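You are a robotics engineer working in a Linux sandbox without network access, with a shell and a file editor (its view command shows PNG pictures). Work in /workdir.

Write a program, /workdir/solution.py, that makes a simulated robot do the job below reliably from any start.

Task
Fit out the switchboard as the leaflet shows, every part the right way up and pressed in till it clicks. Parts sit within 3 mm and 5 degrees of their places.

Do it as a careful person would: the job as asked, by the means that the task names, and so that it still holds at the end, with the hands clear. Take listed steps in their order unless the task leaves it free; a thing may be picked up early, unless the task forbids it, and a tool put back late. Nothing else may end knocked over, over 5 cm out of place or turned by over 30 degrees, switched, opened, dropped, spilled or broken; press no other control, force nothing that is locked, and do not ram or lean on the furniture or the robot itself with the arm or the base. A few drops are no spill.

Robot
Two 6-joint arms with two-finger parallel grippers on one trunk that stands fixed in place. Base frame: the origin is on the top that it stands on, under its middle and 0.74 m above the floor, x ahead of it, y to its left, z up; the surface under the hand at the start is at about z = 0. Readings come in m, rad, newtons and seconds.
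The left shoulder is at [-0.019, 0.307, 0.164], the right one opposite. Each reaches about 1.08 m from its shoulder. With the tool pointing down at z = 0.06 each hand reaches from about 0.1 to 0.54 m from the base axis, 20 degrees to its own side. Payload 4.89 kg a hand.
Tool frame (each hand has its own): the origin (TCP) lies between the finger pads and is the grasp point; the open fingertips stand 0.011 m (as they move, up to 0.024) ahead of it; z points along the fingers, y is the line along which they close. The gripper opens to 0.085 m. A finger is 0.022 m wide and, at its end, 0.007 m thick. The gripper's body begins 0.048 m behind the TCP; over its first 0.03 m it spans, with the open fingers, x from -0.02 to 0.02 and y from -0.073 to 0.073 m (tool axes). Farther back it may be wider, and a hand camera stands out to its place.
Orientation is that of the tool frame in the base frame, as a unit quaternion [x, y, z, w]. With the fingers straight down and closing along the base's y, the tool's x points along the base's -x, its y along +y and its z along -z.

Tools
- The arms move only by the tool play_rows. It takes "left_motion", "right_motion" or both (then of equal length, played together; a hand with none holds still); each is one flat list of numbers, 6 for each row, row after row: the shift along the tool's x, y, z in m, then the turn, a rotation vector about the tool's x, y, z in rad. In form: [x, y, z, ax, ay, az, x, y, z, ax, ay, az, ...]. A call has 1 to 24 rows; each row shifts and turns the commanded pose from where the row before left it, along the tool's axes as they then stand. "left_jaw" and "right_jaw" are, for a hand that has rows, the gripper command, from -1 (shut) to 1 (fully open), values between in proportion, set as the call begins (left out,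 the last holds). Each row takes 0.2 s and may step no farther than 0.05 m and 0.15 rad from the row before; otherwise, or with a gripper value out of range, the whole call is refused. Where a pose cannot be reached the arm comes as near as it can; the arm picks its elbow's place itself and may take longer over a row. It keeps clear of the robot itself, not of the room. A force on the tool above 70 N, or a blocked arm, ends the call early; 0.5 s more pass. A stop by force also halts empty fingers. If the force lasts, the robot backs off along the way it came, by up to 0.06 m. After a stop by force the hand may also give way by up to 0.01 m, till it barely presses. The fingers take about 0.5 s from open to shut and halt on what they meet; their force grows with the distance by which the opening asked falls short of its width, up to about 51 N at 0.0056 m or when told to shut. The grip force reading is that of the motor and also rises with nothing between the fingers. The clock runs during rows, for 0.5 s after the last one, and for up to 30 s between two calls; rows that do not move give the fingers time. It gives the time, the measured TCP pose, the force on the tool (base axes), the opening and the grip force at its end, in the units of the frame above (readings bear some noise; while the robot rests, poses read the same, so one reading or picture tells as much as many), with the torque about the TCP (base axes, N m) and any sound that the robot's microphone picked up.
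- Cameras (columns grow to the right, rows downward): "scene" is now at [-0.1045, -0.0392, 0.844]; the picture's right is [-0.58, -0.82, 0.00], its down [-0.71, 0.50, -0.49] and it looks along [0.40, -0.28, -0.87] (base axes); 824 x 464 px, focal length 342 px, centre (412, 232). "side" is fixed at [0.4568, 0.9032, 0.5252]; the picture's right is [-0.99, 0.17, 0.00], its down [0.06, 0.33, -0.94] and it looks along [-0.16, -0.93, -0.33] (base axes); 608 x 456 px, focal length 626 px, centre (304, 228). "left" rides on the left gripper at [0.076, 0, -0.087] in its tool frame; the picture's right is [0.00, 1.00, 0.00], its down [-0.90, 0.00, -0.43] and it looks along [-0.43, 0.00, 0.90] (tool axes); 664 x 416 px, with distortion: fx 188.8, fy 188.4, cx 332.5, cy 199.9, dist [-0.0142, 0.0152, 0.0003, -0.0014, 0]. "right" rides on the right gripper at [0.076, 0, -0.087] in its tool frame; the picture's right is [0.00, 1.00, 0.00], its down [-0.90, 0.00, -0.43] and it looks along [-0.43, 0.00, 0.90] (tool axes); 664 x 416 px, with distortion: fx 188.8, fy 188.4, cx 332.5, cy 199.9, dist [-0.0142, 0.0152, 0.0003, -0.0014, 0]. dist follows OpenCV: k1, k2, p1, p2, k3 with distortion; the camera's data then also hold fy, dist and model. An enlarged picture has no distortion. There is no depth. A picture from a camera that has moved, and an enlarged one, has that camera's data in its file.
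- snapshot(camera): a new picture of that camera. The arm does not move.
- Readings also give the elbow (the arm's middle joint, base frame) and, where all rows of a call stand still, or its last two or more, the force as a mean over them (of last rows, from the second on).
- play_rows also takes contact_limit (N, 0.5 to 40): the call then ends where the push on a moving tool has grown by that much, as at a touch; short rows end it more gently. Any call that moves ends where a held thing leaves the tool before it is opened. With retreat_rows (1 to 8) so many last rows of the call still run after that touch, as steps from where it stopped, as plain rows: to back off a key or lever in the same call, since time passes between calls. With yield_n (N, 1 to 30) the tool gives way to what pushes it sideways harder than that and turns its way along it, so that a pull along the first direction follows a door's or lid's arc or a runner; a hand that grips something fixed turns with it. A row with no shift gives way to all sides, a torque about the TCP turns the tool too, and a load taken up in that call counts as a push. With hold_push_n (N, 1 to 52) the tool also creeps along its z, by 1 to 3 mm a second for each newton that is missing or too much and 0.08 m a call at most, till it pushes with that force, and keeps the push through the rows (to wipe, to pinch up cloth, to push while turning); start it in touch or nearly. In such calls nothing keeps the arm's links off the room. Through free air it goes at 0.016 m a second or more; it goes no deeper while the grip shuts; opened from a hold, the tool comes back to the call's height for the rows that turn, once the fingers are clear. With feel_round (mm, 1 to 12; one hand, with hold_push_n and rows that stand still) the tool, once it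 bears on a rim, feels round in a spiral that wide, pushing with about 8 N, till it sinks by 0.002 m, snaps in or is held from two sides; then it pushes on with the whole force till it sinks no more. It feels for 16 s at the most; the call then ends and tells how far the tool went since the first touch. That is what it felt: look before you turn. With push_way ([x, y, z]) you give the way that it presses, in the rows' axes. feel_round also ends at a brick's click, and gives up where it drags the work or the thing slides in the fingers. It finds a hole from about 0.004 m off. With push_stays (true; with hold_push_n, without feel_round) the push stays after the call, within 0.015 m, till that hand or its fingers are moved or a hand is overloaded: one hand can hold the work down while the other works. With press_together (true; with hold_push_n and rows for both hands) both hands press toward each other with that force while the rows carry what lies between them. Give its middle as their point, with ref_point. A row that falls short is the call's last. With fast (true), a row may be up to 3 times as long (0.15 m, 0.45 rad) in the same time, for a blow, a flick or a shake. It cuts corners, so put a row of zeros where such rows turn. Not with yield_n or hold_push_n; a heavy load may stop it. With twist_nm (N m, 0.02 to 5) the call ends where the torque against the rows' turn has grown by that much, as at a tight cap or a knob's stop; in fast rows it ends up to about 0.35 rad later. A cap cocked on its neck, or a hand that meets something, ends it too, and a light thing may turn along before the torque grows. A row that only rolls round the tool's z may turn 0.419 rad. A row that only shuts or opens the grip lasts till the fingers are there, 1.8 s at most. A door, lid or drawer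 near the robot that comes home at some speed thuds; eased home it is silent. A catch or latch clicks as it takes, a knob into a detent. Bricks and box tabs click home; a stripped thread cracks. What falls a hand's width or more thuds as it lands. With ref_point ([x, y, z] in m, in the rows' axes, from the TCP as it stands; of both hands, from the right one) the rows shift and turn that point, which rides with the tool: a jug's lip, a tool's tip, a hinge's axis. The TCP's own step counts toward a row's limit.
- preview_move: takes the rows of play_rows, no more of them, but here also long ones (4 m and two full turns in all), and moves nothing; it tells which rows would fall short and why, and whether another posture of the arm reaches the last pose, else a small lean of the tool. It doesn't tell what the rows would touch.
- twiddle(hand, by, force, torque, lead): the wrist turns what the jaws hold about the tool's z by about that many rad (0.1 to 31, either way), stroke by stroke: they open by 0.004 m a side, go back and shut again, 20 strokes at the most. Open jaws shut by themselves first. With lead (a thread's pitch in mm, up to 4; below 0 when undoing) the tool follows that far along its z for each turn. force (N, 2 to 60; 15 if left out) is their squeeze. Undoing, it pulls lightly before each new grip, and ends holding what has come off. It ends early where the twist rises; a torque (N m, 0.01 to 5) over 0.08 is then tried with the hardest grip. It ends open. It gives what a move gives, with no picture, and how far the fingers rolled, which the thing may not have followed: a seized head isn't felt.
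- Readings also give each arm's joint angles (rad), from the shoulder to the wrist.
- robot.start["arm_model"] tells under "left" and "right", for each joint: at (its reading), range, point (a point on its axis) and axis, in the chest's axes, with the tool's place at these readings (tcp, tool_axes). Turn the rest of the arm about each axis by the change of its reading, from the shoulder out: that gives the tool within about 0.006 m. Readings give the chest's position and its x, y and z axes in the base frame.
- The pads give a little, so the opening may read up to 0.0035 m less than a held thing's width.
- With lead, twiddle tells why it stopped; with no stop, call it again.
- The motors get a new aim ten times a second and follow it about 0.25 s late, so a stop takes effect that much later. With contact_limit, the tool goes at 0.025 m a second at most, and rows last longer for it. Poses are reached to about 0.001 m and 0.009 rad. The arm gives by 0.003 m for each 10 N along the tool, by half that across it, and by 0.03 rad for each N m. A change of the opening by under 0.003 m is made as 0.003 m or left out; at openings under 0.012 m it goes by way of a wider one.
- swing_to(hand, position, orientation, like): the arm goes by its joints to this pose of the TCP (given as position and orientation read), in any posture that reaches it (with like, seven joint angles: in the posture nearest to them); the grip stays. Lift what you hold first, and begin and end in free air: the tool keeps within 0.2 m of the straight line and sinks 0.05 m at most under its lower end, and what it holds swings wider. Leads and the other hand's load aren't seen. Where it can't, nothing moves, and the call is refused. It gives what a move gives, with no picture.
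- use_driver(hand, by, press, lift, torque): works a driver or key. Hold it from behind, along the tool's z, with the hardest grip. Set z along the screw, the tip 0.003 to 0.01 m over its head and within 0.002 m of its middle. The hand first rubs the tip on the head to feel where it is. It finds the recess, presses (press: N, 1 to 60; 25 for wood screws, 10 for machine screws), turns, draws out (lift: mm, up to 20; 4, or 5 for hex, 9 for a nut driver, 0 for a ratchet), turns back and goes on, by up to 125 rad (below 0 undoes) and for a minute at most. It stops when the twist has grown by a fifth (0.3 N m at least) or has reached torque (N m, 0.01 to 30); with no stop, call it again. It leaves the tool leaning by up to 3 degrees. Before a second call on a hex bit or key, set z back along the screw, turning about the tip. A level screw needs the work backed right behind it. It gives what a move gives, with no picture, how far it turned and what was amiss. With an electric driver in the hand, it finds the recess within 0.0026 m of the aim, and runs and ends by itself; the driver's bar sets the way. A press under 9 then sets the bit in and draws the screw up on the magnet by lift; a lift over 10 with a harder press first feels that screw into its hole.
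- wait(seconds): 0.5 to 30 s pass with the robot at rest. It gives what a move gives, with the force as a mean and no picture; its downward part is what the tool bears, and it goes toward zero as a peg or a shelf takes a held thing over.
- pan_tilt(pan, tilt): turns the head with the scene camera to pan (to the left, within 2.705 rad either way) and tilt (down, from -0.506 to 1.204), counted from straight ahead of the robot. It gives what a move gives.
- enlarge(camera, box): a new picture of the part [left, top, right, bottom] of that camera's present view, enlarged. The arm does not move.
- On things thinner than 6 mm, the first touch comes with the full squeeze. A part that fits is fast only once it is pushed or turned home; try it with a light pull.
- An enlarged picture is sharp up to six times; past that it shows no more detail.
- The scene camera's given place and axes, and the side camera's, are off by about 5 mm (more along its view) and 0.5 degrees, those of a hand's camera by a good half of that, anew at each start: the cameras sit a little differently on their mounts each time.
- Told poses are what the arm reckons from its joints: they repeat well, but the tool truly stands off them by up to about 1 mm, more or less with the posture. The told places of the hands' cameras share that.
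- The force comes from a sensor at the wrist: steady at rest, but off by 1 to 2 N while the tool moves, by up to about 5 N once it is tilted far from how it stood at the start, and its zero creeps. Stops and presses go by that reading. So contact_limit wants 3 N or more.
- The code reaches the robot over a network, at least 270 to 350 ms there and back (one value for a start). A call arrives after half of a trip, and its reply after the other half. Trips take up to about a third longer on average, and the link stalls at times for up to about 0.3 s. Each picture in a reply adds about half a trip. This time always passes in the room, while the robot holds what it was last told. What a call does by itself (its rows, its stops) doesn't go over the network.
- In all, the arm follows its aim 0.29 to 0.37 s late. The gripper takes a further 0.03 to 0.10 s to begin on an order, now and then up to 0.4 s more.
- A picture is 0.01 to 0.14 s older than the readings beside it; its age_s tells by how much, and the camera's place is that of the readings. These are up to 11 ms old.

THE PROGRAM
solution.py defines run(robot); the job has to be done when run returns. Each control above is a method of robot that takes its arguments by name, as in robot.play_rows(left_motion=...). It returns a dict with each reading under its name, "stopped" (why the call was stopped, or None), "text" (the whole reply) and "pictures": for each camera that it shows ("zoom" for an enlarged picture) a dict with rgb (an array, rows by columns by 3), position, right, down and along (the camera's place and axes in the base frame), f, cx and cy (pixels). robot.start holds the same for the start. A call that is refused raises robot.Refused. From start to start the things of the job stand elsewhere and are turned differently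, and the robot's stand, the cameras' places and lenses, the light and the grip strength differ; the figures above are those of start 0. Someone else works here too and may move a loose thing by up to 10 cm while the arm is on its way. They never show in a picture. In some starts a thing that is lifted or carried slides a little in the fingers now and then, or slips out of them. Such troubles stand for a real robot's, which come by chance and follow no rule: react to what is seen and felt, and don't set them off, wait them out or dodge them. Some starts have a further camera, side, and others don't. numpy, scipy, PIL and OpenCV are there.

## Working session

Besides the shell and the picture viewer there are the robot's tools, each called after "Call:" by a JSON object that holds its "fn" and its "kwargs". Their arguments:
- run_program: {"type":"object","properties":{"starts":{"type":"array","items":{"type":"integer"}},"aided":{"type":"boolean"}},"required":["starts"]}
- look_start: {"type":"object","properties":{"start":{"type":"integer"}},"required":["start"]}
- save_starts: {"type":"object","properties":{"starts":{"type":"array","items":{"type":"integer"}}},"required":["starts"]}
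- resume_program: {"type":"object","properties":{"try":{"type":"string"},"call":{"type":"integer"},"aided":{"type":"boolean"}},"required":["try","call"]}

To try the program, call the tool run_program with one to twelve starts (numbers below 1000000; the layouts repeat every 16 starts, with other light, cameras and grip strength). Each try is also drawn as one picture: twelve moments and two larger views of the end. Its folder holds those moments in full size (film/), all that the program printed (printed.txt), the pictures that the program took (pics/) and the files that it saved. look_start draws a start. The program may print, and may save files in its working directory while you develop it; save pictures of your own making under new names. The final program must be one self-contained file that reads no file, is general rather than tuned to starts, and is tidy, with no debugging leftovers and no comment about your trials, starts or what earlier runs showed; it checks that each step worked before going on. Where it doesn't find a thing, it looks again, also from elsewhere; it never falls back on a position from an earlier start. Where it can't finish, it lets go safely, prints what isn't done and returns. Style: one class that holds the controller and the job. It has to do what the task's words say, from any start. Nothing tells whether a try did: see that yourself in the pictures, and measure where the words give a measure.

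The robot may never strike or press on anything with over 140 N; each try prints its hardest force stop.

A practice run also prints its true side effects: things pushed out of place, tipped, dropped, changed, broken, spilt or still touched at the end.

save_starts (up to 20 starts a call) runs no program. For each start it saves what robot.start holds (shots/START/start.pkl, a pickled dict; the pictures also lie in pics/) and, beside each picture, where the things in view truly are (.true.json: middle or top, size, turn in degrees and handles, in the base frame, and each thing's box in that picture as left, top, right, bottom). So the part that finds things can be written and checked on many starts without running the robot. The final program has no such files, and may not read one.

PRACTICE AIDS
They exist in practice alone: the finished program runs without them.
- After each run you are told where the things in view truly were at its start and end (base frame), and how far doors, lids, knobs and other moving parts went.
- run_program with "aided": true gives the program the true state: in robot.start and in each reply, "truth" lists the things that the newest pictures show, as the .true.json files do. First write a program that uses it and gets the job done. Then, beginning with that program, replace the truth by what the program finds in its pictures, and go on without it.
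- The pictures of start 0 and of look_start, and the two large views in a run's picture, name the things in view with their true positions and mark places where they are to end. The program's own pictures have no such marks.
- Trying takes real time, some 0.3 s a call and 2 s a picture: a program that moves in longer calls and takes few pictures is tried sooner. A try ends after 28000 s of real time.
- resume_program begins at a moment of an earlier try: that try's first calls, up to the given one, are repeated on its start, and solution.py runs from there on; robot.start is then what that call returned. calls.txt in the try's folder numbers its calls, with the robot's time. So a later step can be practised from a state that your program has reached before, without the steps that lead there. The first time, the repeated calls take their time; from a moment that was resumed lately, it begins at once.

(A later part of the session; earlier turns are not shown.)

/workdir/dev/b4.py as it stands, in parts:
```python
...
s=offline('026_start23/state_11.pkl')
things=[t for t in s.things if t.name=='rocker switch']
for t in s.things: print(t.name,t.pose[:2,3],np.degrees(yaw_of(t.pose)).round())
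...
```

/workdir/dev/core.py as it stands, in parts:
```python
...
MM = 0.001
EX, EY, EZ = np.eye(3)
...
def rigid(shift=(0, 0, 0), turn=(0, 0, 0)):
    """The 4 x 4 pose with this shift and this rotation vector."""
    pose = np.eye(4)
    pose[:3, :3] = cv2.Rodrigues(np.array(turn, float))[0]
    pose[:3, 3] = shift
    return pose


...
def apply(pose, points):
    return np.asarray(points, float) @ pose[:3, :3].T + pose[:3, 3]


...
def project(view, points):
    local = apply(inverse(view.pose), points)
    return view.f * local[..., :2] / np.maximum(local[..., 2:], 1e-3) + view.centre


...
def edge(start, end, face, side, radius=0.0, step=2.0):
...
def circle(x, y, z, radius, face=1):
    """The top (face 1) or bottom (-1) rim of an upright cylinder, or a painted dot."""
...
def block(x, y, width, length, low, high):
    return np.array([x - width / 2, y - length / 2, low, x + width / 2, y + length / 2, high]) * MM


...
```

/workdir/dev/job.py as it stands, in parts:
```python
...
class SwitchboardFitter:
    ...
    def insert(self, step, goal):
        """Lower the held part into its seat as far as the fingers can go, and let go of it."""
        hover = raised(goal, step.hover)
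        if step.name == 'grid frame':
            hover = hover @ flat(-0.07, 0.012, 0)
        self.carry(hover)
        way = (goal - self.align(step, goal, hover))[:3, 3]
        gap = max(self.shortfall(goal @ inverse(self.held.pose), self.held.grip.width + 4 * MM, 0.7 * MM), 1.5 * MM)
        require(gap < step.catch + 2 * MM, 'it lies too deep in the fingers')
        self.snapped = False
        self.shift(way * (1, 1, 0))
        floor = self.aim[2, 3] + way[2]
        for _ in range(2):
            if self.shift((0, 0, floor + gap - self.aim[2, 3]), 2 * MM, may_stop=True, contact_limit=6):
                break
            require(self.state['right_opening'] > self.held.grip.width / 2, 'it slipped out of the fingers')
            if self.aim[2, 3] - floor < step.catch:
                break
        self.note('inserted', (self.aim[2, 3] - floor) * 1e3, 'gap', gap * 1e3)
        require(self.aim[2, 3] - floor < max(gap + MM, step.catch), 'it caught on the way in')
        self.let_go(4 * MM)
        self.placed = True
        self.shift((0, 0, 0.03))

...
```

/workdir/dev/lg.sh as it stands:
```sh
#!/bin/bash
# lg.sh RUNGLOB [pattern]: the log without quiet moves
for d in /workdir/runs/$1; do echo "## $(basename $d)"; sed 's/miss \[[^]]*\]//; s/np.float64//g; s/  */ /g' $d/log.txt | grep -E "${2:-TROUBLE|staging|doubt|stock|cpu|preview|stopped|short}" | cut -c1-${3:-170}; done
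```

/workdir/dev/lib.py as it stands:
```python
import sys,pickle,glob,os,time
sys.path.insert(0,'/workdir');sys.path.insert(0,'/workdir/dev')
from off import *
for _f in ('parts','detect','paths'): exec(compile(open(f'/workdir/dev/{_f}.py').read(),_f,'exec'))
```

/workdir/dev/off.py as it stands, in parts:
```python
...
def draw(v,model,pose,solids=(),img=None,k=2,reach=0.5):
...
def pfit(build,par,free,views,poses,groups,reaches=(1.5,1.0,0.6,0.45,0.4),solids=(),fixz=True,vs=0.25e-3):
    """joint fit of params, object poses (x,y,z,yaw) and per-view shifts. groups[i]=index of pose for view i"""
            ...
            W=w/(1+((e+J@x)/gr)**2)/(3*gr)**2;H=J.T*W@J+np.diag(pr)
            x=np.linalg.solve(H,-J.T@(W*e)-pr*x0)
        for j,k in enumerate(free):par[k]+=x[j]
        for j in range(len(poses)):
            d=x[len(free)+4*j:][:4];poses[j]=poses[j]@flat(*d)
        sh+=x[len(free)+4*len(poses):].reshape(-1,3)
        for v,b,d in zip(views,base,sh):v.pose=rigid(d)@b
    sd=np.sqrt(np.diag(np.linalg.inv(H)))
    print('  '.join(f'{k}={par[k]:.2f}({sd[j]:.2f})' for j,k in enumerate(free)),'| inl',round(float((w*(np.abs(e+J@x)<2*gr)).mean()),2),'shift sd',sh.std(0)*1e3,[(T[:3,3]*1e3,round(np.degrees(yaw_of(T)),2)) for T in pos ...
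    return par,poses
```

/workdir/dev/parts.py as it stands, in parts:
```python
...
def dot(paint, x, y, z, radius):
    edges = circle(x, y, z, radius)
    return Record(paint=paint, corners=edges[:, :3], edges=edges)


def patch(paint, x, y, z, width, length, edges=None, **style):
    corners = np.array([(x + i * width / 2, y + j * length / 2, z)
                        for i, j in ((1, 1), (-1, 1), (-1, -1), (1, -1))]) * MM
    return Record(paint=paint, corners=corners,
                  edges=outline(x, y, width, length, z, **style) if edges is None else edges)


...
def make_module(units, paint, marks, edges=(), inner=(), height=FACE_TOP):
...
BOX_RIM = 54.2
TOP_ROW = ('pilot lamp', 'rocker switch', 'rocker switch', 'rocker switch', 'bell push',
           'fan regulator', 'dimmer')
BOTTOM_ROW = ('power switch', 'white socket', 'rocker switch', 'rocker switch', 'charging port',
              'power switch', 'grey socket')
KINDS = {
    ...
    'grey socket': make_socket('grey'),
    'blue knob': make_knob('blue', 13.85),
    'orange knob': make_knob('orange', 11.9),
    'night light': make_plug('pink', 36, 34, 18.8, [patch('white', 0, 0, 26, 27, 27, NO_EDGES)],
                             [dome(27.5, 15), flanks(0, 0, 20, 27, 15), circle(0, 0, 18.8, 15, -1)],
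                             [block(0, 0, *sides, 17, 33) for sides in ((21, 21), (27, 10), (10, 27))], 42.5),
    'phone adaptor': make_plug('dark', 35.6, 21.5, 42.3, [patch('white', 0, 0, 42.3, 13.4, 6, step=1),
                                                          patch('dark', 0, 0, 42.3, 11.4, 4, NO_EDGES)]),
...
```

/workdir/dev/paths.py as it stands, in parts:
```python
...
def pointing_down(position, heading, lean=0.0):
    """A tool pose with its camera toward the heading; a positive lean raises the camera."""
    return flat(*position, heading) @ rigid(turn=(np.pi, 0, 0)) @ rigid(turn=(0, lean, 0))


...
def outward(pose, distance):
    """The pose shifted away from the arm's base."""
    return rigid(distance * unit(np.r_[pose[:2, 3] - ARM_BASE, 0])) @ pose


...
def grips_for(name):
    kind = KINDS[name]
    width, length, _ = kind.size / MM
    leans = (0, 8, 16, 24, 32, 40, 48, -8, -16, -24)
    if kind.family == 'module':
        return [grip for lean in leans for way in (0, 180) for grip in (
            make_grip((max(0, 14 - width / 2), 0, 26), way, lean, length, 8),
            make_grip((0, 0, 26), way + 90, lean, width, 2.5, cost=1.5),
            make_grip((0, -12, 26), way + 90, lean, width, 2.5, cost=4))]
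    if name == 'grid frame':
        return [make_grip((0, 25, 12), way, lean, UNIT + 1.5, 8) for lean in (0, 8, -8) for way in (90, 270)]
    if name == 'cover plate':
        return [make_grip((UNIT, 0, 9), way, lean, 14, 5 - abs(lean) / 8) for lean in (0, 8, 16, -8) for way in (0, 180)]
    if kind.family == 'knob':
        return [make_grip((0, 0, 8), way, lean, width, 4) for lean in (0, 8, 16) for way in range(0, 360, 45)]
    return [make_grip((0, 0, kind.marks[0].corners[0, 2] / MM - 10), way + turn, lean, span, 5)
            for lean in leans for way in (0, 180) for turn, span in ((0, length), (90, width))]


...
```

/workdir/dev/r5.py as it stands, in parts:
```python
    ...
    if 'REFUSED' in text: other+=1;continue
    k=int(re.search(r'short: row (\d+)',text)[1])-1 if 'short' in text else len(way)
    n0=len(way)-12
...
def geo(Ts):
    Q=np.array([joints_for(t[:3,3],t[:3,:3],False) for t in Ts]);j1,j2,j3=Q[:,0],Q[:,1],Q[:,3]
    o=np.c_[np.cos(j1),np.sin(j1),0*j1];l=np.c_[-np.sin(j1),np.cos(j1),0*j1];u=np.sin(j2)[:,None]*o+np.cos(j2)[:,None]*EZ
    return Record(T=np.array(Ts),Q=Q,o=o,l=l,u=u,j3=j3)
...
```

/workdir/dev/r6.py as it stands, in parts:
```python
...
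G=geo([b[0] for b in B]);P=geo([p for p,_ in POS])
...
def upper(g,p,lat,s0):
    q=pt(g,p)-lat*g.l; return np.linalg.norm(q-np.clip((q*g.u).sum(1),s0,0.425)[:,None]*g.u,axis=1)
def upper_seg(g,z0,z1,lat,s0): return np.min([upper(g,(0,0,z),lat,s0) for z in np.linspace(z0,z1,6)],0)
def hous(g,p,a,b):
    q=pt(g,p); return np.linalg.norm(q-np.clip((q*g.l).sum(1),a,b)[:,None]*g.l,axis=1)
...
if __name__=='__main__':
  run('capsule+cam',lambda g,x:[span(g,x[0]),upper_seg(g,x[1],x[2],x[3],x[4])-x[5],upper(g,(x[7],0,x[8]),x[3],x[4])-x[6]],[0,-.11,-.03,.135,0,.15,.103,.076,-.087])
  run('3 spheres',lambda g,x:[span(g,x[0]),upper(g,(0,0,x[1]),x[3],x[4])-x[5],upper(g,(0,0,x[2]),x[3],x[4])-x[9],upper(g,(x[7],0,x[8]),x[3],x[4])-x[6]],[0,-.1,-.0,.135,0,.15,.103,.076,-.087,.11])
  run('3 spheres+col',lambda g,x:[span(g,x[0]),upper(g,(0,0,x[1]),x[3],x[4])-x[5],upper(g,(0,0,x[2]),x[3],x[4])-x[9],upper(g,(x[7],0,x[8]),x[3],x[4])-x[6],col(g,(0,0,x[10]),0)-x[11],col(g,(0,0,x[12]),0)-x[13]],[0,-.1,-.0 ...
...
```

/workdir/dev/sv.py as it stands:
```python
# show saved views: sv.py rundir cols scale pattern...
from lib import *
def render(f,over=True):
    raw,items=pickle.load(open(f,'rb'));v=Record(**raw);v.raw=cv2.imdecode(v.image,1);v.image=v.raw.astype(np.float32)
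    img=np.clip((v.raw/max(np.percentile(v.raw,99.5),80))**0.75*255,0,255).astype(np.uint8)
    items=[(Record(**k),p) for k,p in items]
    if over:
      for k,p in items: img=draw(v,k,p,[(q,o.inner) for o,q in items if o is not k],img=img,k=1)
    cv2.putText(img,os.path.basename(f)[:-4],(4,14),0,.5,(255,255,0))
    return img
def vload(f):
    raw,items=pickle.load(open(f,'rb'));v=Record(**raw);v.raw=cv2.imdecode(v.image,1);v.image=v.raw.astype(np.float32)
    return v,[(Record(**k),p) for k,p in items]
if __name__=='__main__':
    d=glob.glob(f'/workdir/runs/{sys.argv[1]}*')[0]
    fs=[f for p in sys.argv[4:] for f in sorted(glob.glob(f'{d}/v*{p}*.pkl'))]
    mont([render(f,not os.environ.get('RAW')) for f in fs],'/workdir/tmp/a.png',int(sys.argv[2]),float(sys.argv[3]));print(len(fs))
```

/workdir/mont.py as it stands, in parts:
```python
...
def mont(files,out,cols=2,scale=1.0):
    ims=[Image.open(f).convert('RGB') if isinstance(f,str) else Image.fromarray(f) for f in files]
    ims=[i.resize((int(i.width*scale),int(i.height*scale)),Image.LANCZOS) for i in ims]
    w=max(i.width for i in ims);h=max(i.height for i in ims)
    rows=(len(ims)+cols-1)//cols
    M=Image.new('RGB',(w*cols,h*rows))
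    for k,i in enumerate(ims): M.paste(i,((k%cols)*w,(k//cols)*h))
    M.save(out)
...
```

```bash
cd /workdir/dev; cat > r7.py <<'E'
from r6 import *
Q=G.Q
img=np.full((500,1500,3),255,np.uint8)
def sc(x,y,c,ox,xr,yr):
    for a,b,k in zip(x,y,c):
        col_=tuple(int(v) for v in cv2.applyColorMap(np.uint8([[np.clip(k,0,1)*255]]),cv2.COLORMAP_JET)[0,0])
        cv2.circle(img,(int(ox+(a-xr[0])/(xr[1]-xr[0])*480),int(490-(b-yr[0])/(yr[1]-yr[0])*480)),2,col_,-1)
print(np.percentile(Q,[0,5,50,95,100],axis=0))
sc(Q[:,4],Q[:,3],(Q[:,5]-0.4)/2.4,0,(0,3.2),(2.2,2.85))
sc(Q[:,5],Q[:,3],(Q[:,4]-0.5)/2.5,500,(0,3.2),(2.2,2.85))
sc(Q[:,1],Q[:,3],(Q[:,4]-0.5)/2.5,1000,(-1.2,.6),(2.2,2.85))
cv2.imwrite('/workdir/tmp/a.png',img)
E
python3 r7.py
```

```text
[[-2.42 -1.43  0.    2.27  1.08  1.   -3.06]
 [-1.94 -1.03  0.    2.44  1.31  1.27 -2.6 ]
 [-0.64 -0.64  0.    2.65  1.71  1.69 -0.29]
 [ 0.73 -0.09  0.    2.77  2.36  2.3   2.13]
 [ 1.62  0.33  0.    2.79  2.95  2.65  2.69]]
```

View /workdir/tmp/a.png

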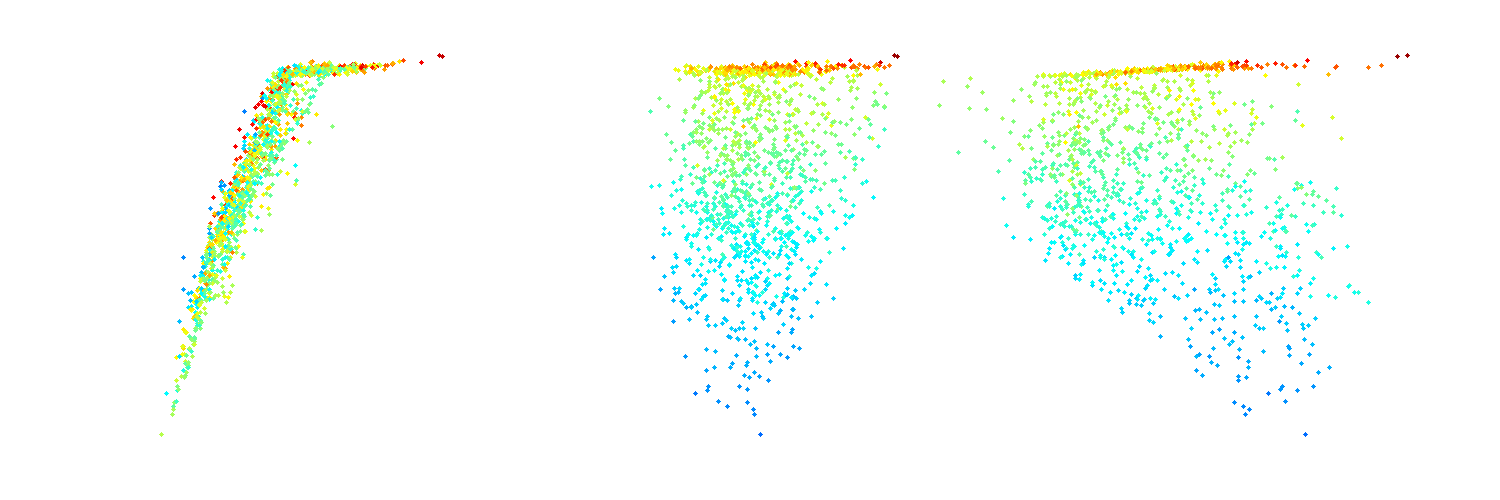

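```bash
cd /workdir/dev; cat > r8.py <<'E'
from r6 import *
G2=geo([outward(b[0],0.01) for b in B])
def run(name,terms,x0):
    def err(x):
        a=np.min(terms(G,x),0);b=np.min(terms(G2,x),0)
        return a/np.maximum((b-a)/0.01,0.05),(b-a)/0.01
    x0=np.array(x0);x=x0.copy()
    for fs in (5,1.5): x=least_squares(lambda x:np.r_[err(x)[0]/0.002,(x-x0)/0.02],x,loss='soft_l1',f_scale=fs,x_scale=0.01).x
    M=np.array(terms(G,x));e,g=err(x)
    print(name,np.round(x*1e3),'\n  pct',np.percentile(e,[1,5,25,50,75,95,99,100])*1e3,np.bincount(M.argmin(0)),'grad',np.percentile(g,[5,50,95]))
    return x,e
span=lambda g,x:(2.772-g.j3)*.39+x
run('old',lambda g,x:[span(g,x[0]),upper(g,(0,0,x[1]),x[2],0)-x[3],upper(g,(.076,0,-.087),x[2],0)-x[4]],[0,-.092,.132,.155,.103])
run('capsule+cam',lambda g,x:[span(g,x[0]),upper_seg(g,x[1],x[2],x[3],x[4])-x[5],upper(g,(x[7],0,x[8]),x[3],x[4])-x[6]],[0,-.11,-.03,.135,0,.15,.103,.076,-.087])
run('3 spheres',lambda g,x:[span(g,x[0]),upper(g,(0,0,x[1]),x[3],x[4])-x[5],upper(g,(0,0,x[2]),x[3],x[4])-x[9],upper(g,(x[7],0,x[8]),x[3],x[4])-x[6]],[0,-.1,-.0,.135,0,.15,.103,.076,-.087,.11])
run('sides',lambda g,x:[span(g,x[0]),upper(g,(0,0,x[1]),x[3],x[4])-x[5],upper(g,(0,0,x[2]),x[3],x[4])-x[9],upper(g,(x[7],0,x[8]),x[3],x[4])-x[6],np.minimum(*[upper(g,(0,s*x[10],x[11]),x[3],x[4]) for s in (1,-1)])-x[12]],[0,-.1,-.0,.135,0,.15,.103,.076,-.087,.11,.04,-.04,.11])
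def poly(g,x):
    j4,j5,j6=g.Q[:,4]-1.6,g.Q[:,5]-1.57,g.Q[:,6]
    F=np.c_[1+0*j4,j4,j4**2,j5,j5**2,j5*j4,np.cos(j6),np.sin(j6),np.cos(2*j6),np.sin(2*j6)]
    return [span(g,x[0]),F@x[1:]+(2.6-g.j3)*.39]
run('poly',poly,[0,0,.2,0,0,0,0,0,0,0,0])
E
python3 r8.py
```

```text
old [ -1. -93. 100. 165. 104.] 
  pct [-23.   -17.3   -7.53  -0.97   6.25  22.15  36.1  126.44] [278 985 101] grad [0.54 1.02 1.29]
capsule+cam [  -1. -150. -156.  118.  142.  261.  224.   51. -178.] 
  pct [-19.68 -13.12  -4.47  -0.31   4.32  16.32  35.76  57.62] [266 910 188] grad [0.46 0.62 0.81]
3 spheres [  -1. -153. -103.  119.  132.  253.  219.   49. -176.  235.] 
  pct [-17.62 -12.04  -4.26  -0.31   4.04  16.71  35.78  56.  ] [264 784 119 197] grad [0.48 0.64 0.82]
sides [  -1. -179.  -87.  121.  129.  248.  209.   57. -175.  226.  -14. -141.  239.] 
  pct [-15.66 -10.47  -3.35  -0.31   3.22  18.68  38.06  55.48] [266  51 125 231 691] grad [0.47 0.66 0.84]
poly [ -1.   0. 186. -71. -13.  49.  -7.  -8.  -0.   1.  -0.] 
  pct [-20.07 -13.79  -5.4   -0.76   5.15  18.15  38.43  76.81] [ 263 1101] grad [0.57 1.08 1.42]
```

```bash
cd /workdir/dev; cat > r9.py <<'E'
src=open('r8.py').read().split("run('old'")[0];exec(src)
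x,e=run('capsule+cam',lambda g,x:[span(g,x[0]),upper_seg(g,x[1],x[2],x[3],x[4])-x[5],upper(g,(x[7],0,x[8]),x[3],x[4])-x[6]],[0,-.11,-.03,.135,0,.15,.103,.076,-.087])
Q=G.Q;k=Q[:,3]<2.74
img=np.full((800,1600,3),255,np.uint8)
tcp=G.T[:,:3,3]-S
feats={'j1':Q[:,0],'j2':Q[:,1],'j3':Q[:,3],'j5':Q[:,5],'j6':Q[:,6],'z':G.T[:,2,3],'lat':(tcp*G.l).sum(1),'out':(tcp*G.o).sum(1)}
for i,(n,f) in enumerate(feats.items()):
    ox,oy=i%4*400,i//4*400;lo,hi=f[k].min(),f[k].max()
    cv2.putText(img,f'{n} {lo:.2f}..{hi:.2f}',(ox+10,oy+15),0,.5,(0,0,0));cv2.line(img,(ox,oy+260),(ox+390,oy+260),(0,0,0))
    for a,b,c in zip(f[k],e[k],Q[k,6]): cv2.circle(img,(int(ox+5+(a-lo)/(hi-lo)*380),int(oy+260-b*4000)),2,tuple(int(v) for v in cv2.applyColorMap(np.uint8([[abs(c)/3.1*255]]),cv2.COLORMAP_JET)[0,0]),-1)
cv2.imwrite('/workdir/tmp/a.png',img)
E
python3 r9.py
```

```text
capsule+cam [  -1. -150. -156.  118.  142.  261.  224.   51. -178.] 
  pct [-19.68 -13.12  -4.47  -0.31   4.32  16.32  35.76  57.62] [266 910 188] grad [0.46 0.62 0.81]
```

View /workdir/tmp/a.png

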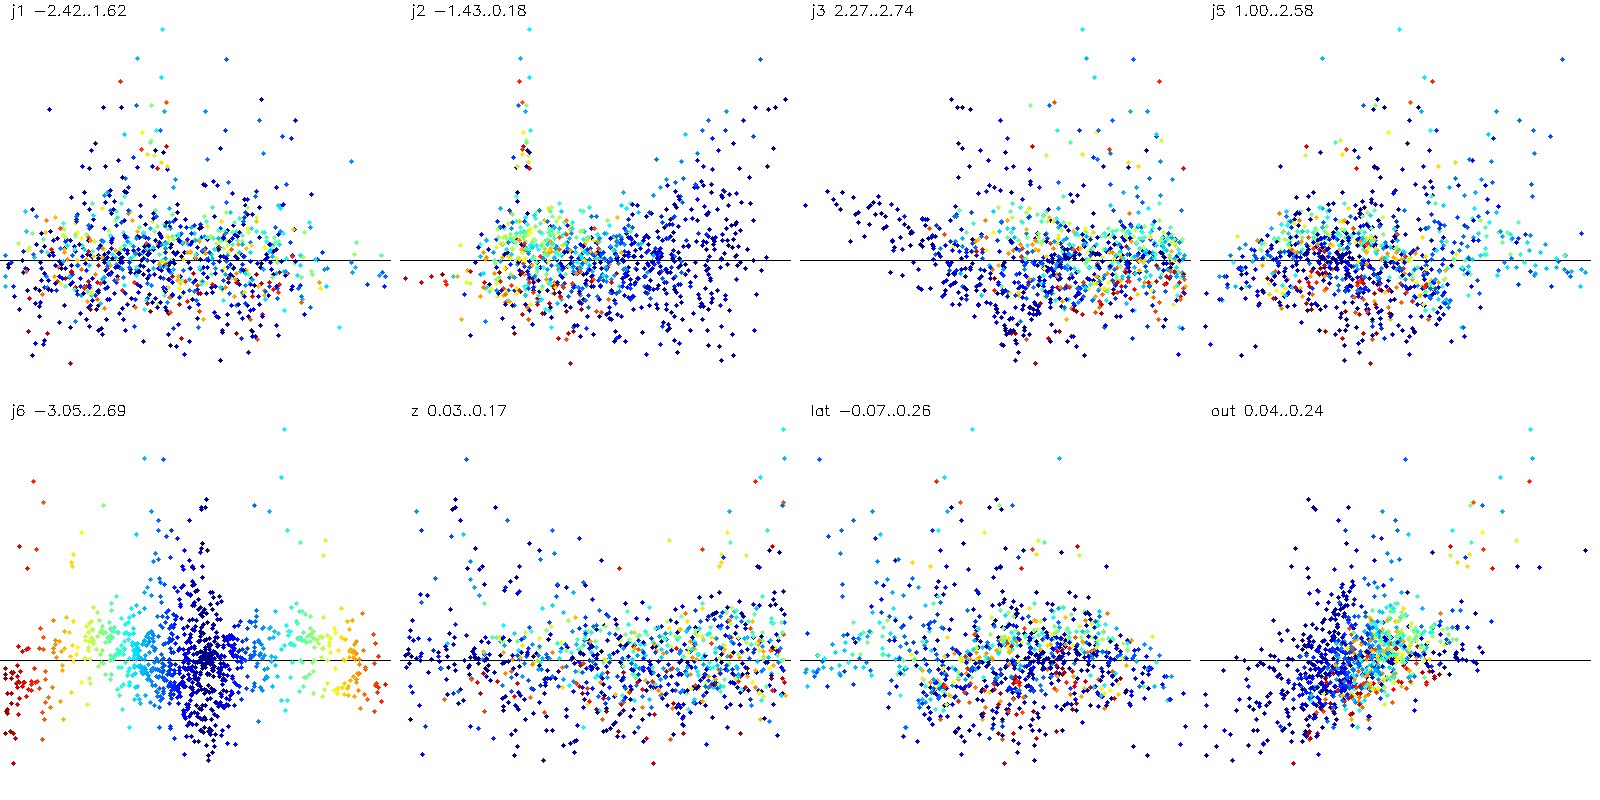

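```bash
cd /workdir/dev; cat > r10.py <<'E'
src=open('r8.py').read().split("run('old'")[0];exec(src.replace('/0.02]','/0.01]'))
def post(g,lat,r):
    E=S+0.425*g.u
    return np.min([np.linalg.norm((E+a*g.l)[:,:2],axis=1) for a in np.linspace(0,lat,4)],0)-r
def full(g,x,sides=True):
    hand=[((0,0,x[1]),x[2]),((x[3],0,x[4]),x[5]),((0,0,x[6]),x[7]),((0,x[8],x[9]),x[10]),((0,-x[8],x[9]),x[10])]
    out=[span(g,x[0]),post(g,x[16],x[17])]
    for p,r in hand:
        out+=[upper(g,p,x[11],x[12])-r,hous(g,p,0,x[13])-r-x[14],col(g,p,0)-r-x[15]]
    return out
x0=[0,-.1,.14,.076,-.087,.103,-.17,.125,.04,-.02,.1,.135,0,.14,-.01,-.01,.14,.125]
x,e=run('full',full,x0)
pickle.dump(x,open('/workdir/tmp/x.pkl','wb'))
E
python3 r10.py
```

```text
full [  -1. -104.  163.   71. -115.  122. -170.  125.   22.   -9.  118.  135.   11.  166.  -17.   -1.  178.   52.] 
  pct [-14.44 -10.28  -3.53  -0.24   2.99  10.26  19.35  58.97] [279  35 448   2  24 143   7   6   0   0   0  88  31 167  64  32  38] grad [0.55 0.99 1.34]
```

```bash
cd /workdir/dev; cat > r11.py <<'E'
src=open('r10.py').read().split("x0=[")[0];exec(src)
def compact(g,x):
    hand=[((0,0,x[1]),x[2]),((x[3],0,x[4]),x[5]),((0,0,x[6]),x[7])]
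    out=[span(g,x[0]),post(g,0.138,x[9])]
    for p,r in hand:
        out+=[upper(g,p,x[8],0)-r,hous(g,p,0,x[8])-r-x[10]]
    return out
x,e=run('compact',compact,[0,-.1,.16,.076,-.11,.12,-.01,.13,.135,.09,0])
def compact2(g,x):
    hand=[((0,0,x[1]),x[2]),((x[3],0,x[4]),x[5]),((0,0,x[6]),x[7])]
    out=[span(g,x[0])]
    for p,r in hand:
        out+=[upper(g,p,x[8],0)-r,hous(g,p,0,x[8])-r]
    return out
x,e=run('compact2',compact2,[0,-.1,.16,.076,-.11,.12,-.01,.13,.135])
st=rigid(np.array([154.04,-533.81,123.87])*MM,np.radians([39.56,6.39,0]))@pointing_down((0,0,0),np.radians(115))
print(np.array(compact2(geo([st]),x)).T*1e3)
PP=geo([w for way,t in old for w in way[:(int(re.search(r'short: row (\d+)',t)[1])-1 if 'short' in t else len(way))][-3:]])
print('old positives',np.percentile(np.min(compact2(PP,x),0),[0,1,5,25])*1e3)
NN=geo([way[int(re.search(r'short: row (\d+)',t)[1])-1] for way,t in old if 'short' in t and 'body' in t])
print('old negatives',np.percentile(np.min(compact2(NN,x),0),[50,75,90,95,99])*1e3)
E
python3 r11.py
```

```text
compact [  -1.  -73.  151.   72. -109.  114.  159.   32.  140.   59.   -1.] 
  pct [-21.95 -14.27  -4.43  -0.51   3.77  18.56  33.71  88.3 ] [305  19 377 505  89  69] grad [0.52 1.02 1.39]
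compact2 [  -1.  -86.  153.   72. -108.  114.   -0.  110.  148.] 
  pct [-17.98 -12.77  -4.46  -0.34   3.37  17.27  37.48  78.21] [288 207 557  55 123  28 106] grad [0.55 1.02 1.37]
[[124.    15.33  11.4   51.61  42.07  14.33   4.72]]
old positives [-16.74  -8.81  -1.53  13.41]
old negatives [-12.1   -6.08  -2.55  -1.04   1.47]
```

```bash
cd /workdir/dev; cat > r12.py <<'E'
src=open('r10.py').read().split("x0=[")[0];exec(src)
def c3(g,x):
    hand=[((0,0,x[1]),x[2]),((x[3],0,x[4]),x[5]),((0,x[9],x[6]),x[7]),((0,-x[9],x[6]),x[7])]
    out=[span(g,x[0])]
    for p,r in hand:
        out+=[upper(g,p,x[8],0)-r,col(g,p,0)-r]
    return out
x,e=run('c3',c3,[0,-.1,.16,.076,-.11,.12,-.01,.118,.135,.022])
def c4(g,x):
    hand=[((0,0,x[1]),x[2]),((x[3],0,x[4]),x[5]),((0,x[9],x[6]),x[7]),((0,-x[9],x[6]),x[7])]
    out=[span(g,x[0])]
    for p,r in hand:
        out+=[upper(g,p,x[8],0)-r,np.linalg.norm(pt(g,p),axis=1)-r]
    return out
run('c4',c4,[0,-.1,.16,.076,-.11,.12,-.01,.118,.135,.022])
st=rigid(np.array([154.04,-533.81,123.87])*MM,np.radians([39.56,6.39,0]))@pointing_down((0,0,0),np.radians(115))
print(np.array(c3(geo([st]),x)).T*1e3)
PP=geo([w for way,t in old for w in way[:(int(re.search(r'short: row (\d+)',t)[1])-1 if 'short' in t else len(way))][-3:]])
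print('old positives',np.percentile(np.min(c3(PP,x),0),[0,1,5,25])*1e3)
NN=geo([way[int(re.search(r'short: row (\d+)',t)[1])-1] for way,t in old if 'short' in t and 'body' in t])
print('old negatives',np.percentile(np.min(c3(NN,x),0),[50,75,90,95,99])*1e3)
E
python3 r12.py
```

```text
c3 [  -1.  -97.  157.   71. -108.  116.    0.  108.  134.   27.] 
  pct [-14.76 -11.7   -3.52  -0.44   2.67  11.8   30.66  77.05] [282 508  27 145   6 102 168  87  39] grad [0.55 0.99 1.37]
c4 [  -1.  -93.  157.   69. -109.  118.  -10.  112.  130.   26.] 
  pct [-15.96 -11.74  -3.45  -0.48   2.79  20.87  40.44  76.62] [289 551  55 150   8 130  82  98   1] grad [0.55 0.99 1.36]
[[124.17  16.63  49.58  44.49  61.6   -4.73  49.39  31.23  33.17]]
old positives [-12.76  -7.8   -0.76  14.5 ]
old negatives [-10.89  -5.47  -1.84  -1.05   2.23]
```

```bash
cd /workdir/dev; for s in 16 18 20 22; do sed 's/np.float64//g; s/  */ /g' ../runs/026_start$s/log.txt | awk '/== 12/{c++} /== 13/{d++} c>=1 && !d' | grep -E "pick|held| at |inserted|loose|TROUBLE" | cut -c1-110; echo; done | head -70
```

```text
[298 521] pick charging port (270, 16, 0) [-0.18 -0.04 -1.6 -0. 0. -3.01] 0.82 0.58
[302 528] held [ 0.16 0.75 -1.97 -9.31 2.11 0.97] 0.73 80
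[304 531] held [ 0.22 0.86 -2.56 -8.97 2.46 -1.31] 0.68 80
[304 531] at [-0.56 -0.03 36.33 -3.84 -1.55 0.53]
[307 538] inserted 17.45 gap 9.53
[307 538] TROUBLE it caught on the way in
[311 542] held [ 0.26 1.03 -2.83 -7.51 2.45 -2.26] 0.73 80
[311 542] at [ 0.45 0.1 36.65 -2.57 -1.47 -0.77]
[314 549] inserted 17.37 gap 9.27
[314 549] TROUBLE it caught on the way in
[318 552] held [ 0.29 0.97 -2.82 -8.96 2.29 -3.53] 0.72 80
[318 552] at [-0.11 -0.3 36.76 -3.72 -1.59 -1.79]
[321 560] inserted 15.18 gap 9.26
[324 562] loose [ -0.37 0.41 1.59 -4.29 -3.38 -22.1 ] [(0.78), (0.71), (0.73)] 0.67

[291 525] pick charging port (270, 24, 0) [-0.4 -1.54 -2.85 0. 0. -2.95] 0.81 0.55
[295 532] held [ -0.01 -0.48 -1.43 -12.81 -0.25 -0.01] 0.67 58
[297 535] held [ 0.11 -1.02 -1.47 -33.48 1.14 1.84] 0.67 60
[297 535] at [ -0.2 -0.15 36.91 -22.86 2.27 1.89]
[299 537] held [ 0.1 -1.29 -1.18 -40.63 1.28 2.46] 0.68 60
[299 537] at [ 0.08 -0.75 36.98 -6.78 1.76 1.17]
[301 543] inserted 11.89 gap 11.89
[304 545] loose [-0.33 -0.27 6.18 6.08 -3.83 8.88] [(0.75), (0.77), (0.79)] 0.72

[305 527] pick charging port (0, 32, 0) [ 0.08 0.31 -2.43 -0. -0. -19.52] 0.78 0.56
[309 534] held [ 0.24 0.43 -0.02 -4.33 -1.21 4.61] 1.0 40
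[315 540] held [ 0.31 0.48 -0.53 -4.12 -8.09 7.03] 0.88 92
[322 549] pick charging port (0, -8, 0) [ 1.41 0.28 -0.78 0. -0. 12.72] 0.77 0.71
[326 556] held [ 0.65 0.22 1.11 -3.99 -18.91 2.66] 0.82 106
[328 559] held [ 1.31 0.19 1.47 -4.74 -26.87 5.4 ] 0.78 106
[328 559] at [ 0.19 -0.75 38.1 -3.32 -5.35 0.75]
[330 565] inserted 12.94 gap 7.45
[333 568] loose [ 0.01 0.04 1.38 -0.87 4.23 -12.49] [(0.78), (0.8), (0.47)] 0.7

[288 510] pick charging port (270, 16, 0) [-0.59 -0.51 -2.26 -0. -0. 11.81] 0.77 0.58
[292 516] held [ 0.13 0.81 -1.97 -6.86 1.58 1.95] 0.65 80
[294 520] held [ 0.15 1.1 -3.03 -6.7 1.15 0.98] 0.79 80
[294 520] at [-1.13 0.68 35.74 1.37 3.08 -1.27]
[297 527] inserted 17.29 gap 9.05
[297 527] TROUBLE it caught on the way in
[301 530] held [ 0.21 1.06 -3. -6.4 0.71 0.99] 0.76 80
[301 530] at [ 0. -0.55 36.54 2.27 2.58 -1.72]
[303 536] inserted 15.43 gap 9.07
[306 539] loose [ -0.53 -0.35 3.96 0.68 -0.25 -11.89] [(0.68), (0.74), (0.75)] 0.6
```

```bash
cd /workdir/dev; cat > b5.py <<'E'
from sv import *
fs=[glob.glob(f'/workdir/runs/026_start{s}/v{c:04d}*.pkl')[0] for s,c in ((16,298),(16,302),(16,304),(18,291),(18,295),(18,297))]
ims=[]
for f in fs:
    v,it=vload(f);k,p=it[0]
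    c=project(v,apply(p,[(0,0,0.02)]))[0].astype(int)
    raw=np.clip((v.raw/255.)**0.5*300,0,255).astype(np.uint8)
    im=draw(v,k,p,img=cv2.resize(raw,None,fx=2,fy=2,interpolation=cv2.INTER_CUBIC),k=2)
    x,y=np.clip(c*2,(200,260),(1328-200,830-260));ims.append(cv2.cvtColor(im[y-260:y+260,x-200:x+200],cv2.COLOR_BGR2RGB) if 0 else im[y-260:y+260,x-200:x+200])
mont(ims,'/workdir/tmp/a.png',3,1.0)
E
python3 b5.py
```

```text
(no output)
```

View /workdir/tmp/a.png

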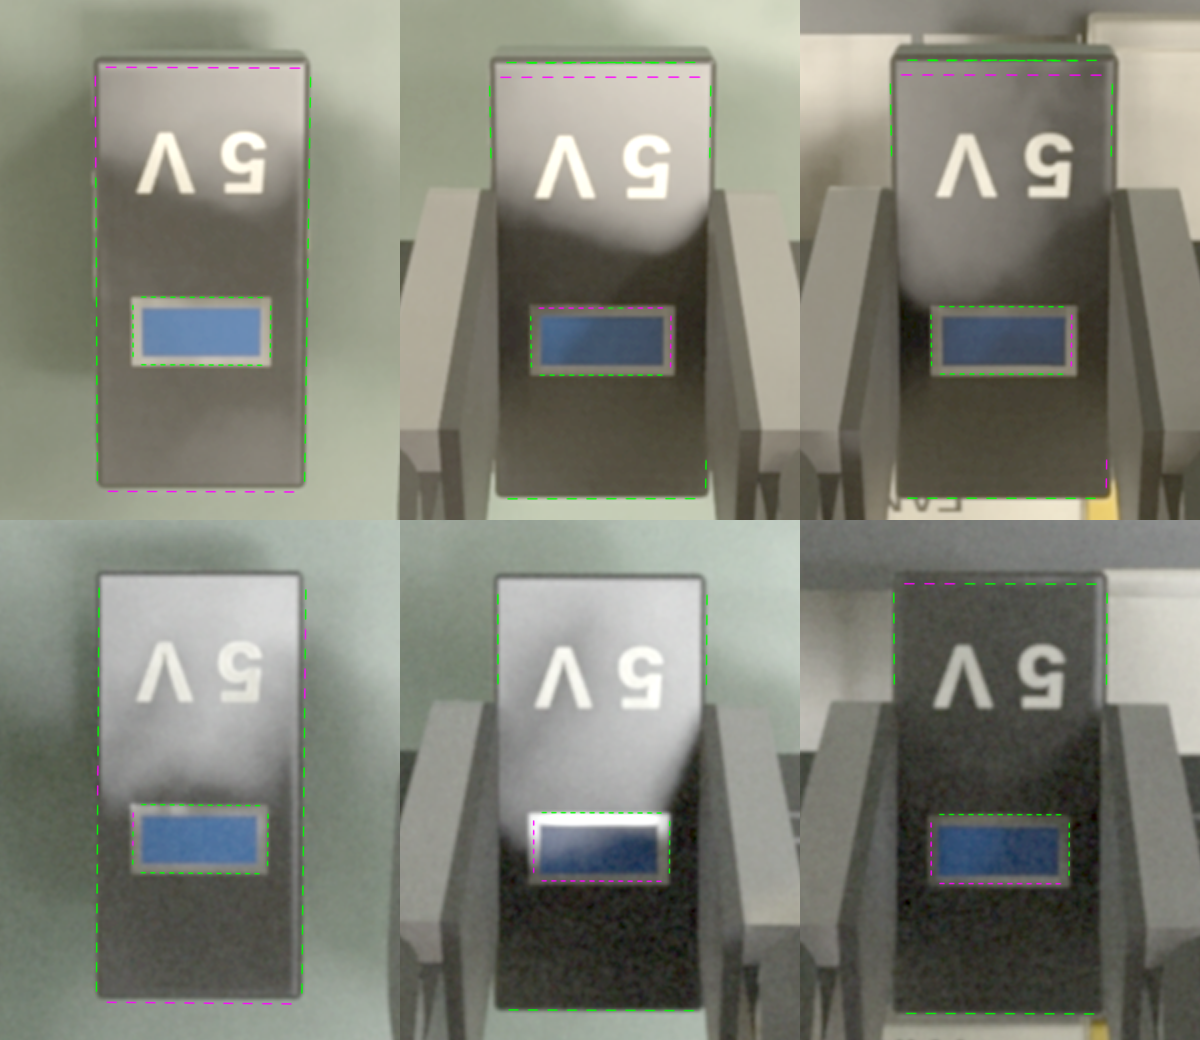

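```bash
cd /workdir/dev; cat > b6.py <<'E'
from sv import *
import re
def picks(name):
    out=[]
    for d in sorted(glob.glob('/workdir/runs/02[0-9]_*')):
        if not os.path.exists(d+'/log.txt'): continue
        for m in re.finditer(r'\[(\d+) \d+\] pick '+name,open(d+'/log.txt').read()):
            f=glob.glob(f'{d}/v{int(m[1]):04d}_*_pick.pkl')
            if f: out.append(f[0])
    return out
def go(name,build,par,free=None,most=14):
    fs=picks(name)
    seen={};[seen.setdefault(os.path.dirname(f),[]).append(f) for f in fs]
    fs=[f for v in seen.values() for f in v[:2]][-most:]
    L=[vload(f) for f in fs];views=[v for v,_ in L];poses=[it[0][1] for _,it in L]
    print(name,len(views))
    import io,contextlib
    b=io.StringIO()
    with contextlib.redirect_stdout(b): par,poses=pfit(build,par,free or list(par),views,poses,range(len(views)),reaches=(1.2,0.8,0.6,0.45,0.4),fixz=False,vs=1e-5)
    print('  ',b.getvalue().split('shift sd')[0],'z',np.array([p[2,3] for p in poses])*1e3)
if __name__=='__main__':
  go('charging port',lambda y,z,w,l,w2,l2:make_module(1,'dark',[patch('white',0,y,z,w,l,step=1),patch('blue',0,y,z,w2,l2,step=1)]),dict(y=4.5,z=30.5,w=14.2,l=7.2,w2=12.2,l2=5.2))
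  go('bell push',lambda y,z,r:make_module(1,'yellow',[dot('dark',0,y,z,r)]),dict(y=-6,z=33,r=7.99))
  go('pilot lamp',lambda y,z,w,l:make_module(1,'white',[patch('green',0,y,z,w,l,radius=1,corner=1)],inner=[block(0,7.5,14,18,30,32.3)]),dict(y=7.5,z=32.5,w=15,l=19))
  for n in ('white socket','grey socket'):
    go(n,lambda y1,r1,x2,y2,r2,x3,y3,r3:make_module(2,'white',[dot('dark',0,y1,30,r1)]+[m for s in (1,-1) for m in (dot('dark',s*x2,y2,30,r2),dot('black',s*x3,y3,30,r3))]),dict(y1=13,r1=3.7,x2=8.2,y2=3,r2=2.35,x3=9.5,y3=-7,r3=2.9))
  def sw(w,y0,y1,z0,z1,by,bz,bw,bl):
    paddle=[edge((s*w,y0,z0),(s*w,y1,z1),EZ,s*EX) for s in (1,-1)]+[edge((-9,y0,z0),(9,y0,z0),EZ,-EY)]
    return make_module(1,'white',[patch('dark',0,by,bz,bw,bl,corner=0.3,step=1)],paddle,[block(0,y,18.1,9.5,30,32.5-y/15) for y in (-14.25,-4.75,4.75,14.25)],33.8)
  for n in ('rocker switch','power switch'): go(n,sw,dict(w=9.05,y0=-19,y1=19,z0=33.8,z1=31.3,by=12.85,bz=31.7,bw=10,bl=3.65),['w','y0','z0','z1','by','bz','bw','bl'],24)
E
python3 b6.py
```

```text
charging port 7
   y=4.80(0.06)  z=30.48(0.18)  w=14.46(0.10)  l=6.25(0.06)  w2=12.15(0.11)  l2=6.24(0.07) | inl 0.88  z [-3.12 -0.77 -1.53 -3.75 -0.55 -0.55 -3.49]
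bell push 7
   y=-5.97(0.07)  z=31.75(0.10)  r=8.50(0.04) | inl 0.83  z [-0.2   1.05  0.35 -0.97  0.24 -0.43  0.32]
pilot lamp 8
   y=7.48(0.06)  z=32.55(0.19)  w=14.71(0.10)  l=18.73(0.10) | inl 0.85  z [1.86 0.8  1.35 1.71 0.6  0.19 0.88 0.57]
white socket 7
   y1=13.00(0.06)  r1=3.65(0.04)  x2=8.19(0.05)  y2=3.02(0.06)  r2=2.27(0.04)  x3=9.47(0.05)  y3=-7.01(0.05)  r3=2.84(0.03) | inl 0.87  z [0.37 2.26 1.55 0.35 0.85 0.4  1.15]
grey socket 5
   y1=13.07(0.07)  r1=3.71(0.05)  x2=8.19(0.06)  y2=3.08(0.06)  r2=2.32(0.04)  x3=9.48(0.06)  y3=-7.02(0.06)  r3=2.87(0.04) | inl 0.9  z [ 0.5   0.99  0.1   1.   -0.01]
rocker switch 14
   w=9.20(0.02)  y0=-19.04(0.04)  z0=33.47(0.10)  z1=31.34(0.12)  by=12.79(0.03)  bz=31.51(0.11)  bw=10.16(0.11)  bl=3.45(0.05) | inl 0.84  z [-0.17  0.15  1.38  1.85  0.51  0.83 -1.56 -0.25  0.96  0.36 -0.53 -0.66  0.59  0.56]
power switch 12
   w=9.02(0.02)  y0=-19.17(0.05)  z0=33.38(0.14)  z1=30.94(0.15)  by=12.81(0.04)  bz=31.81(0.13)  bw=10.32(0.10)  bl=3.82(0.05) | inl 0.88  z [-0.54  0.83  1.11 -0.17  1.19 -1.67  0.33  0.69 -0.21 -0.79  0.68  1.95]
```

```bash
cd /workdir/dev; cat > b7.py <<'E'
from b6 import *
go('charging port',lambda y,z,w,l,w2,l2:make_module(1,'dark',[patch('white',0,y,z,w,l,step=1),patch('blue',0,y,z,w2,l2,step=1)]),dict(y=5.7,z=30.3,w=14.6,l=7.4,w2=12.3,l2=5.2))
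go('charging port',lambda y,z,w,l:make_module(1,'dark',[patch('blue',0,y,z,w,l,step=1)]),dict(y=5.9,z=30.3,w=12.3,l=5.2))
go('bell push',lambda y,z,r:make_module(1,'yellow',[dot('dark',0,y,z,r)]),dict(y=-6,z=31.7,r=8.45))
def reg(R,a0,da,r0,dr,sr,sz):
    an=np.radians(a0-da*np.arange(6))
    def circ(x,y,z,r,n):
        c=circle(0,0,z,n/4+.01);c[:,:2]=(np.array([x,y])+c[:,9:11]*r)*MM;return Record(paint='dark',corners=c[:,:3],edges=c)
    return make_module(2,'white',[circ(R*np.cos(a),R*np.sin(a),30,r0+dr*i,8) for i,a in enumerate(an)],[circ(0,0,sz,sr,12).edges],[block(0,0,5,5,30,39)],40)
for n in ('fan regulator','dimmer'): go(n,reg,dict(R=17.25,a0=205,da=46,r0=1.2,dr=.25,sr=3,sz=39))
for n in ('blue knob','orange knob','night light','phone adaptor','cover plate','grid frame'):
    fs=picks(n);print(n,len(fs))
E
python3 b7.py; python3 sv.py 026_start22 3 0.7 $(./lg.sh '026_start22' 'pick|align|at |TROUBLE' | awk '/pick orange/{c++} /pick phone/{d++} c&&!d' | grep -E "pick|at " | head -6 | sed 's/^\[\([0-9]*\) .*/0\1_/'); ./lg.sh '026_start22' 'pick|held|anchor|at |TROUBLE|inserted|loose|pressed' 110| awk '/pick blue/{c++} /pick phone/{d++} c&&!d' 
```

```text
charging port 7
   y=5.42(0.06)  z=30.40(0.19)  w=14.46(0.09)  l=7.39(0.07)  w2=12.11(0.14)  l2=5.04(0.07) | inl 0.9  z [-3.   -0.64 -1.53 -3.76 -0.39 -0.5  -3.3 ]
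charging port 7
   y=6.00(0.08)  z=30.41(0.27)  w=12.14(0.13)  l=6.19(0.07) | inl 0.88  z [-3.2  -0.43 -1.57 -3.75 -0.48 -0.53 -3.44]
bell push 7
   y=-5.97(0.07)  z=31.74(0.10)  r=8.50(0.04) | inl 0.83  z [-0.2   1.05  0.36 -0.97  0.25 -0.43  0.32]
fan regulator 7
   R=17.24(0.04)  a0=204.97(0.25)  da=45.98(0.08)  r0=1.16(0.05)  dr=0.24(0.02)  sr=2.78(0.06)  sz=38.47(0.14) | inl 0.83  z [ 0.1   1.49  0.81 -0.21  0.29 -0.45  0.69]
dimmer 7
   R=17.29(0.05)  a0=205.35(0.31)  da=46.03(0.10)  r0=1.18(0.06)  dr=0.26(0.02)  sr=2.86(0.06)  sz=38.64(0.16) | inl 0.75  z [-0.73  0.22  0.5  -1.25 -0.03 -0.34 -0.46]
blue knob 4
orange knob 4
night light 5
phone adaptor 9
cover plate 5
grid frame 45
4
[392 681] pick blue knob (270, 0, 0) [-0.15 -1.69 0.53 0. -0. -0. ] 0.68 None
[396 687] held [-0.16 0.64 -1.09 -0.62 1.04 -0.1 ] 0.84 86
[398 691] held [-0.15 0.92 -1.42 -1.24 1.75 -0.1 ] 0.87 83
[398 691] anchor [ 1.32 -0.77 -0.22] [ 1.33 0.15 -1.68] 0.86 369
[398 691] at [ 0.82 0.57 20.79 -1.34 3.55 -0.97]
[400 696] inserted 1.5 gap 1.5
[403 699] anchor [-0.49 0.17 0.33] [ 0.84 0.32 -1.35] 0.84 440
[403 699] loose [ 0.02 -0.25 1.04 -3.51 1.42 0.21] [(0.79), (0.8), (0.8)] 0.00011135667767232412
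[407 707] pressed -1.56 [-7.2, 3.1, 18.8] True
[412 714] pick orange knob (135, 0, 0) [-0.44 1.49 0.51 -0. -0. -0. ] 0.86 None
[416 721] held [ 0.03 0.15 -0.96 0.85 1.52 -0. ] 0.89 82
[418 725] held [ 0.03 0.2 -1.05 6.26 3.13 -0. ] 0.87 82
[418 725] anchor [-1.67 -0.72 -0.16] [-0.83 -0.41 -1.51] 0.76 532
[418 725] at [ 0.05 -0.9 21.49 3.6 4.18 -3.09]
[421 731] inserted 8.44 gap 1.5
[421 731] TROUBLE it caught on the way in
[425 735] held [ 0.03 0.23 -1.01 7.16 2.3 -0.01] 0.87 82
[425 735] anchor [-0.06 0.3 -0.17] [-0.89 -0.11 -1.68] 0.75 531
[425 735] at [-0.41 0.24 21.83 3.87 3.05 -2.65]
[428 741] inserted 7.71 gap 1.5
[428 741] TROUBLE it caught on the way in
[432 745] held [ 0.02 0.23 -1.03 8.19 4.22 -0. ] 0.88 82
[432 745] anchor [-0.15 -0.2 -0.13] [-1.05 -0.3 -1.81] 0.72 535
[432 745] at [ 0.21 -0.34 21.94 0.52 7.05 -2.9 ]
[435 752] inserted 1.5 gap 1.5
[438 754] anchor [ 0.23 -0.08 -0.07] [-0.82 -0.38 -1.88] 0.78 615
[438 754] loose [-0.07 -0.03 1.31 2.02 0.74 -0.2 ] [(0.84), (0.84), (0.31)] -0.00026544998231950635
[443 767] pressed -2.19 [-9.1, 5.4, 27.8] True
```

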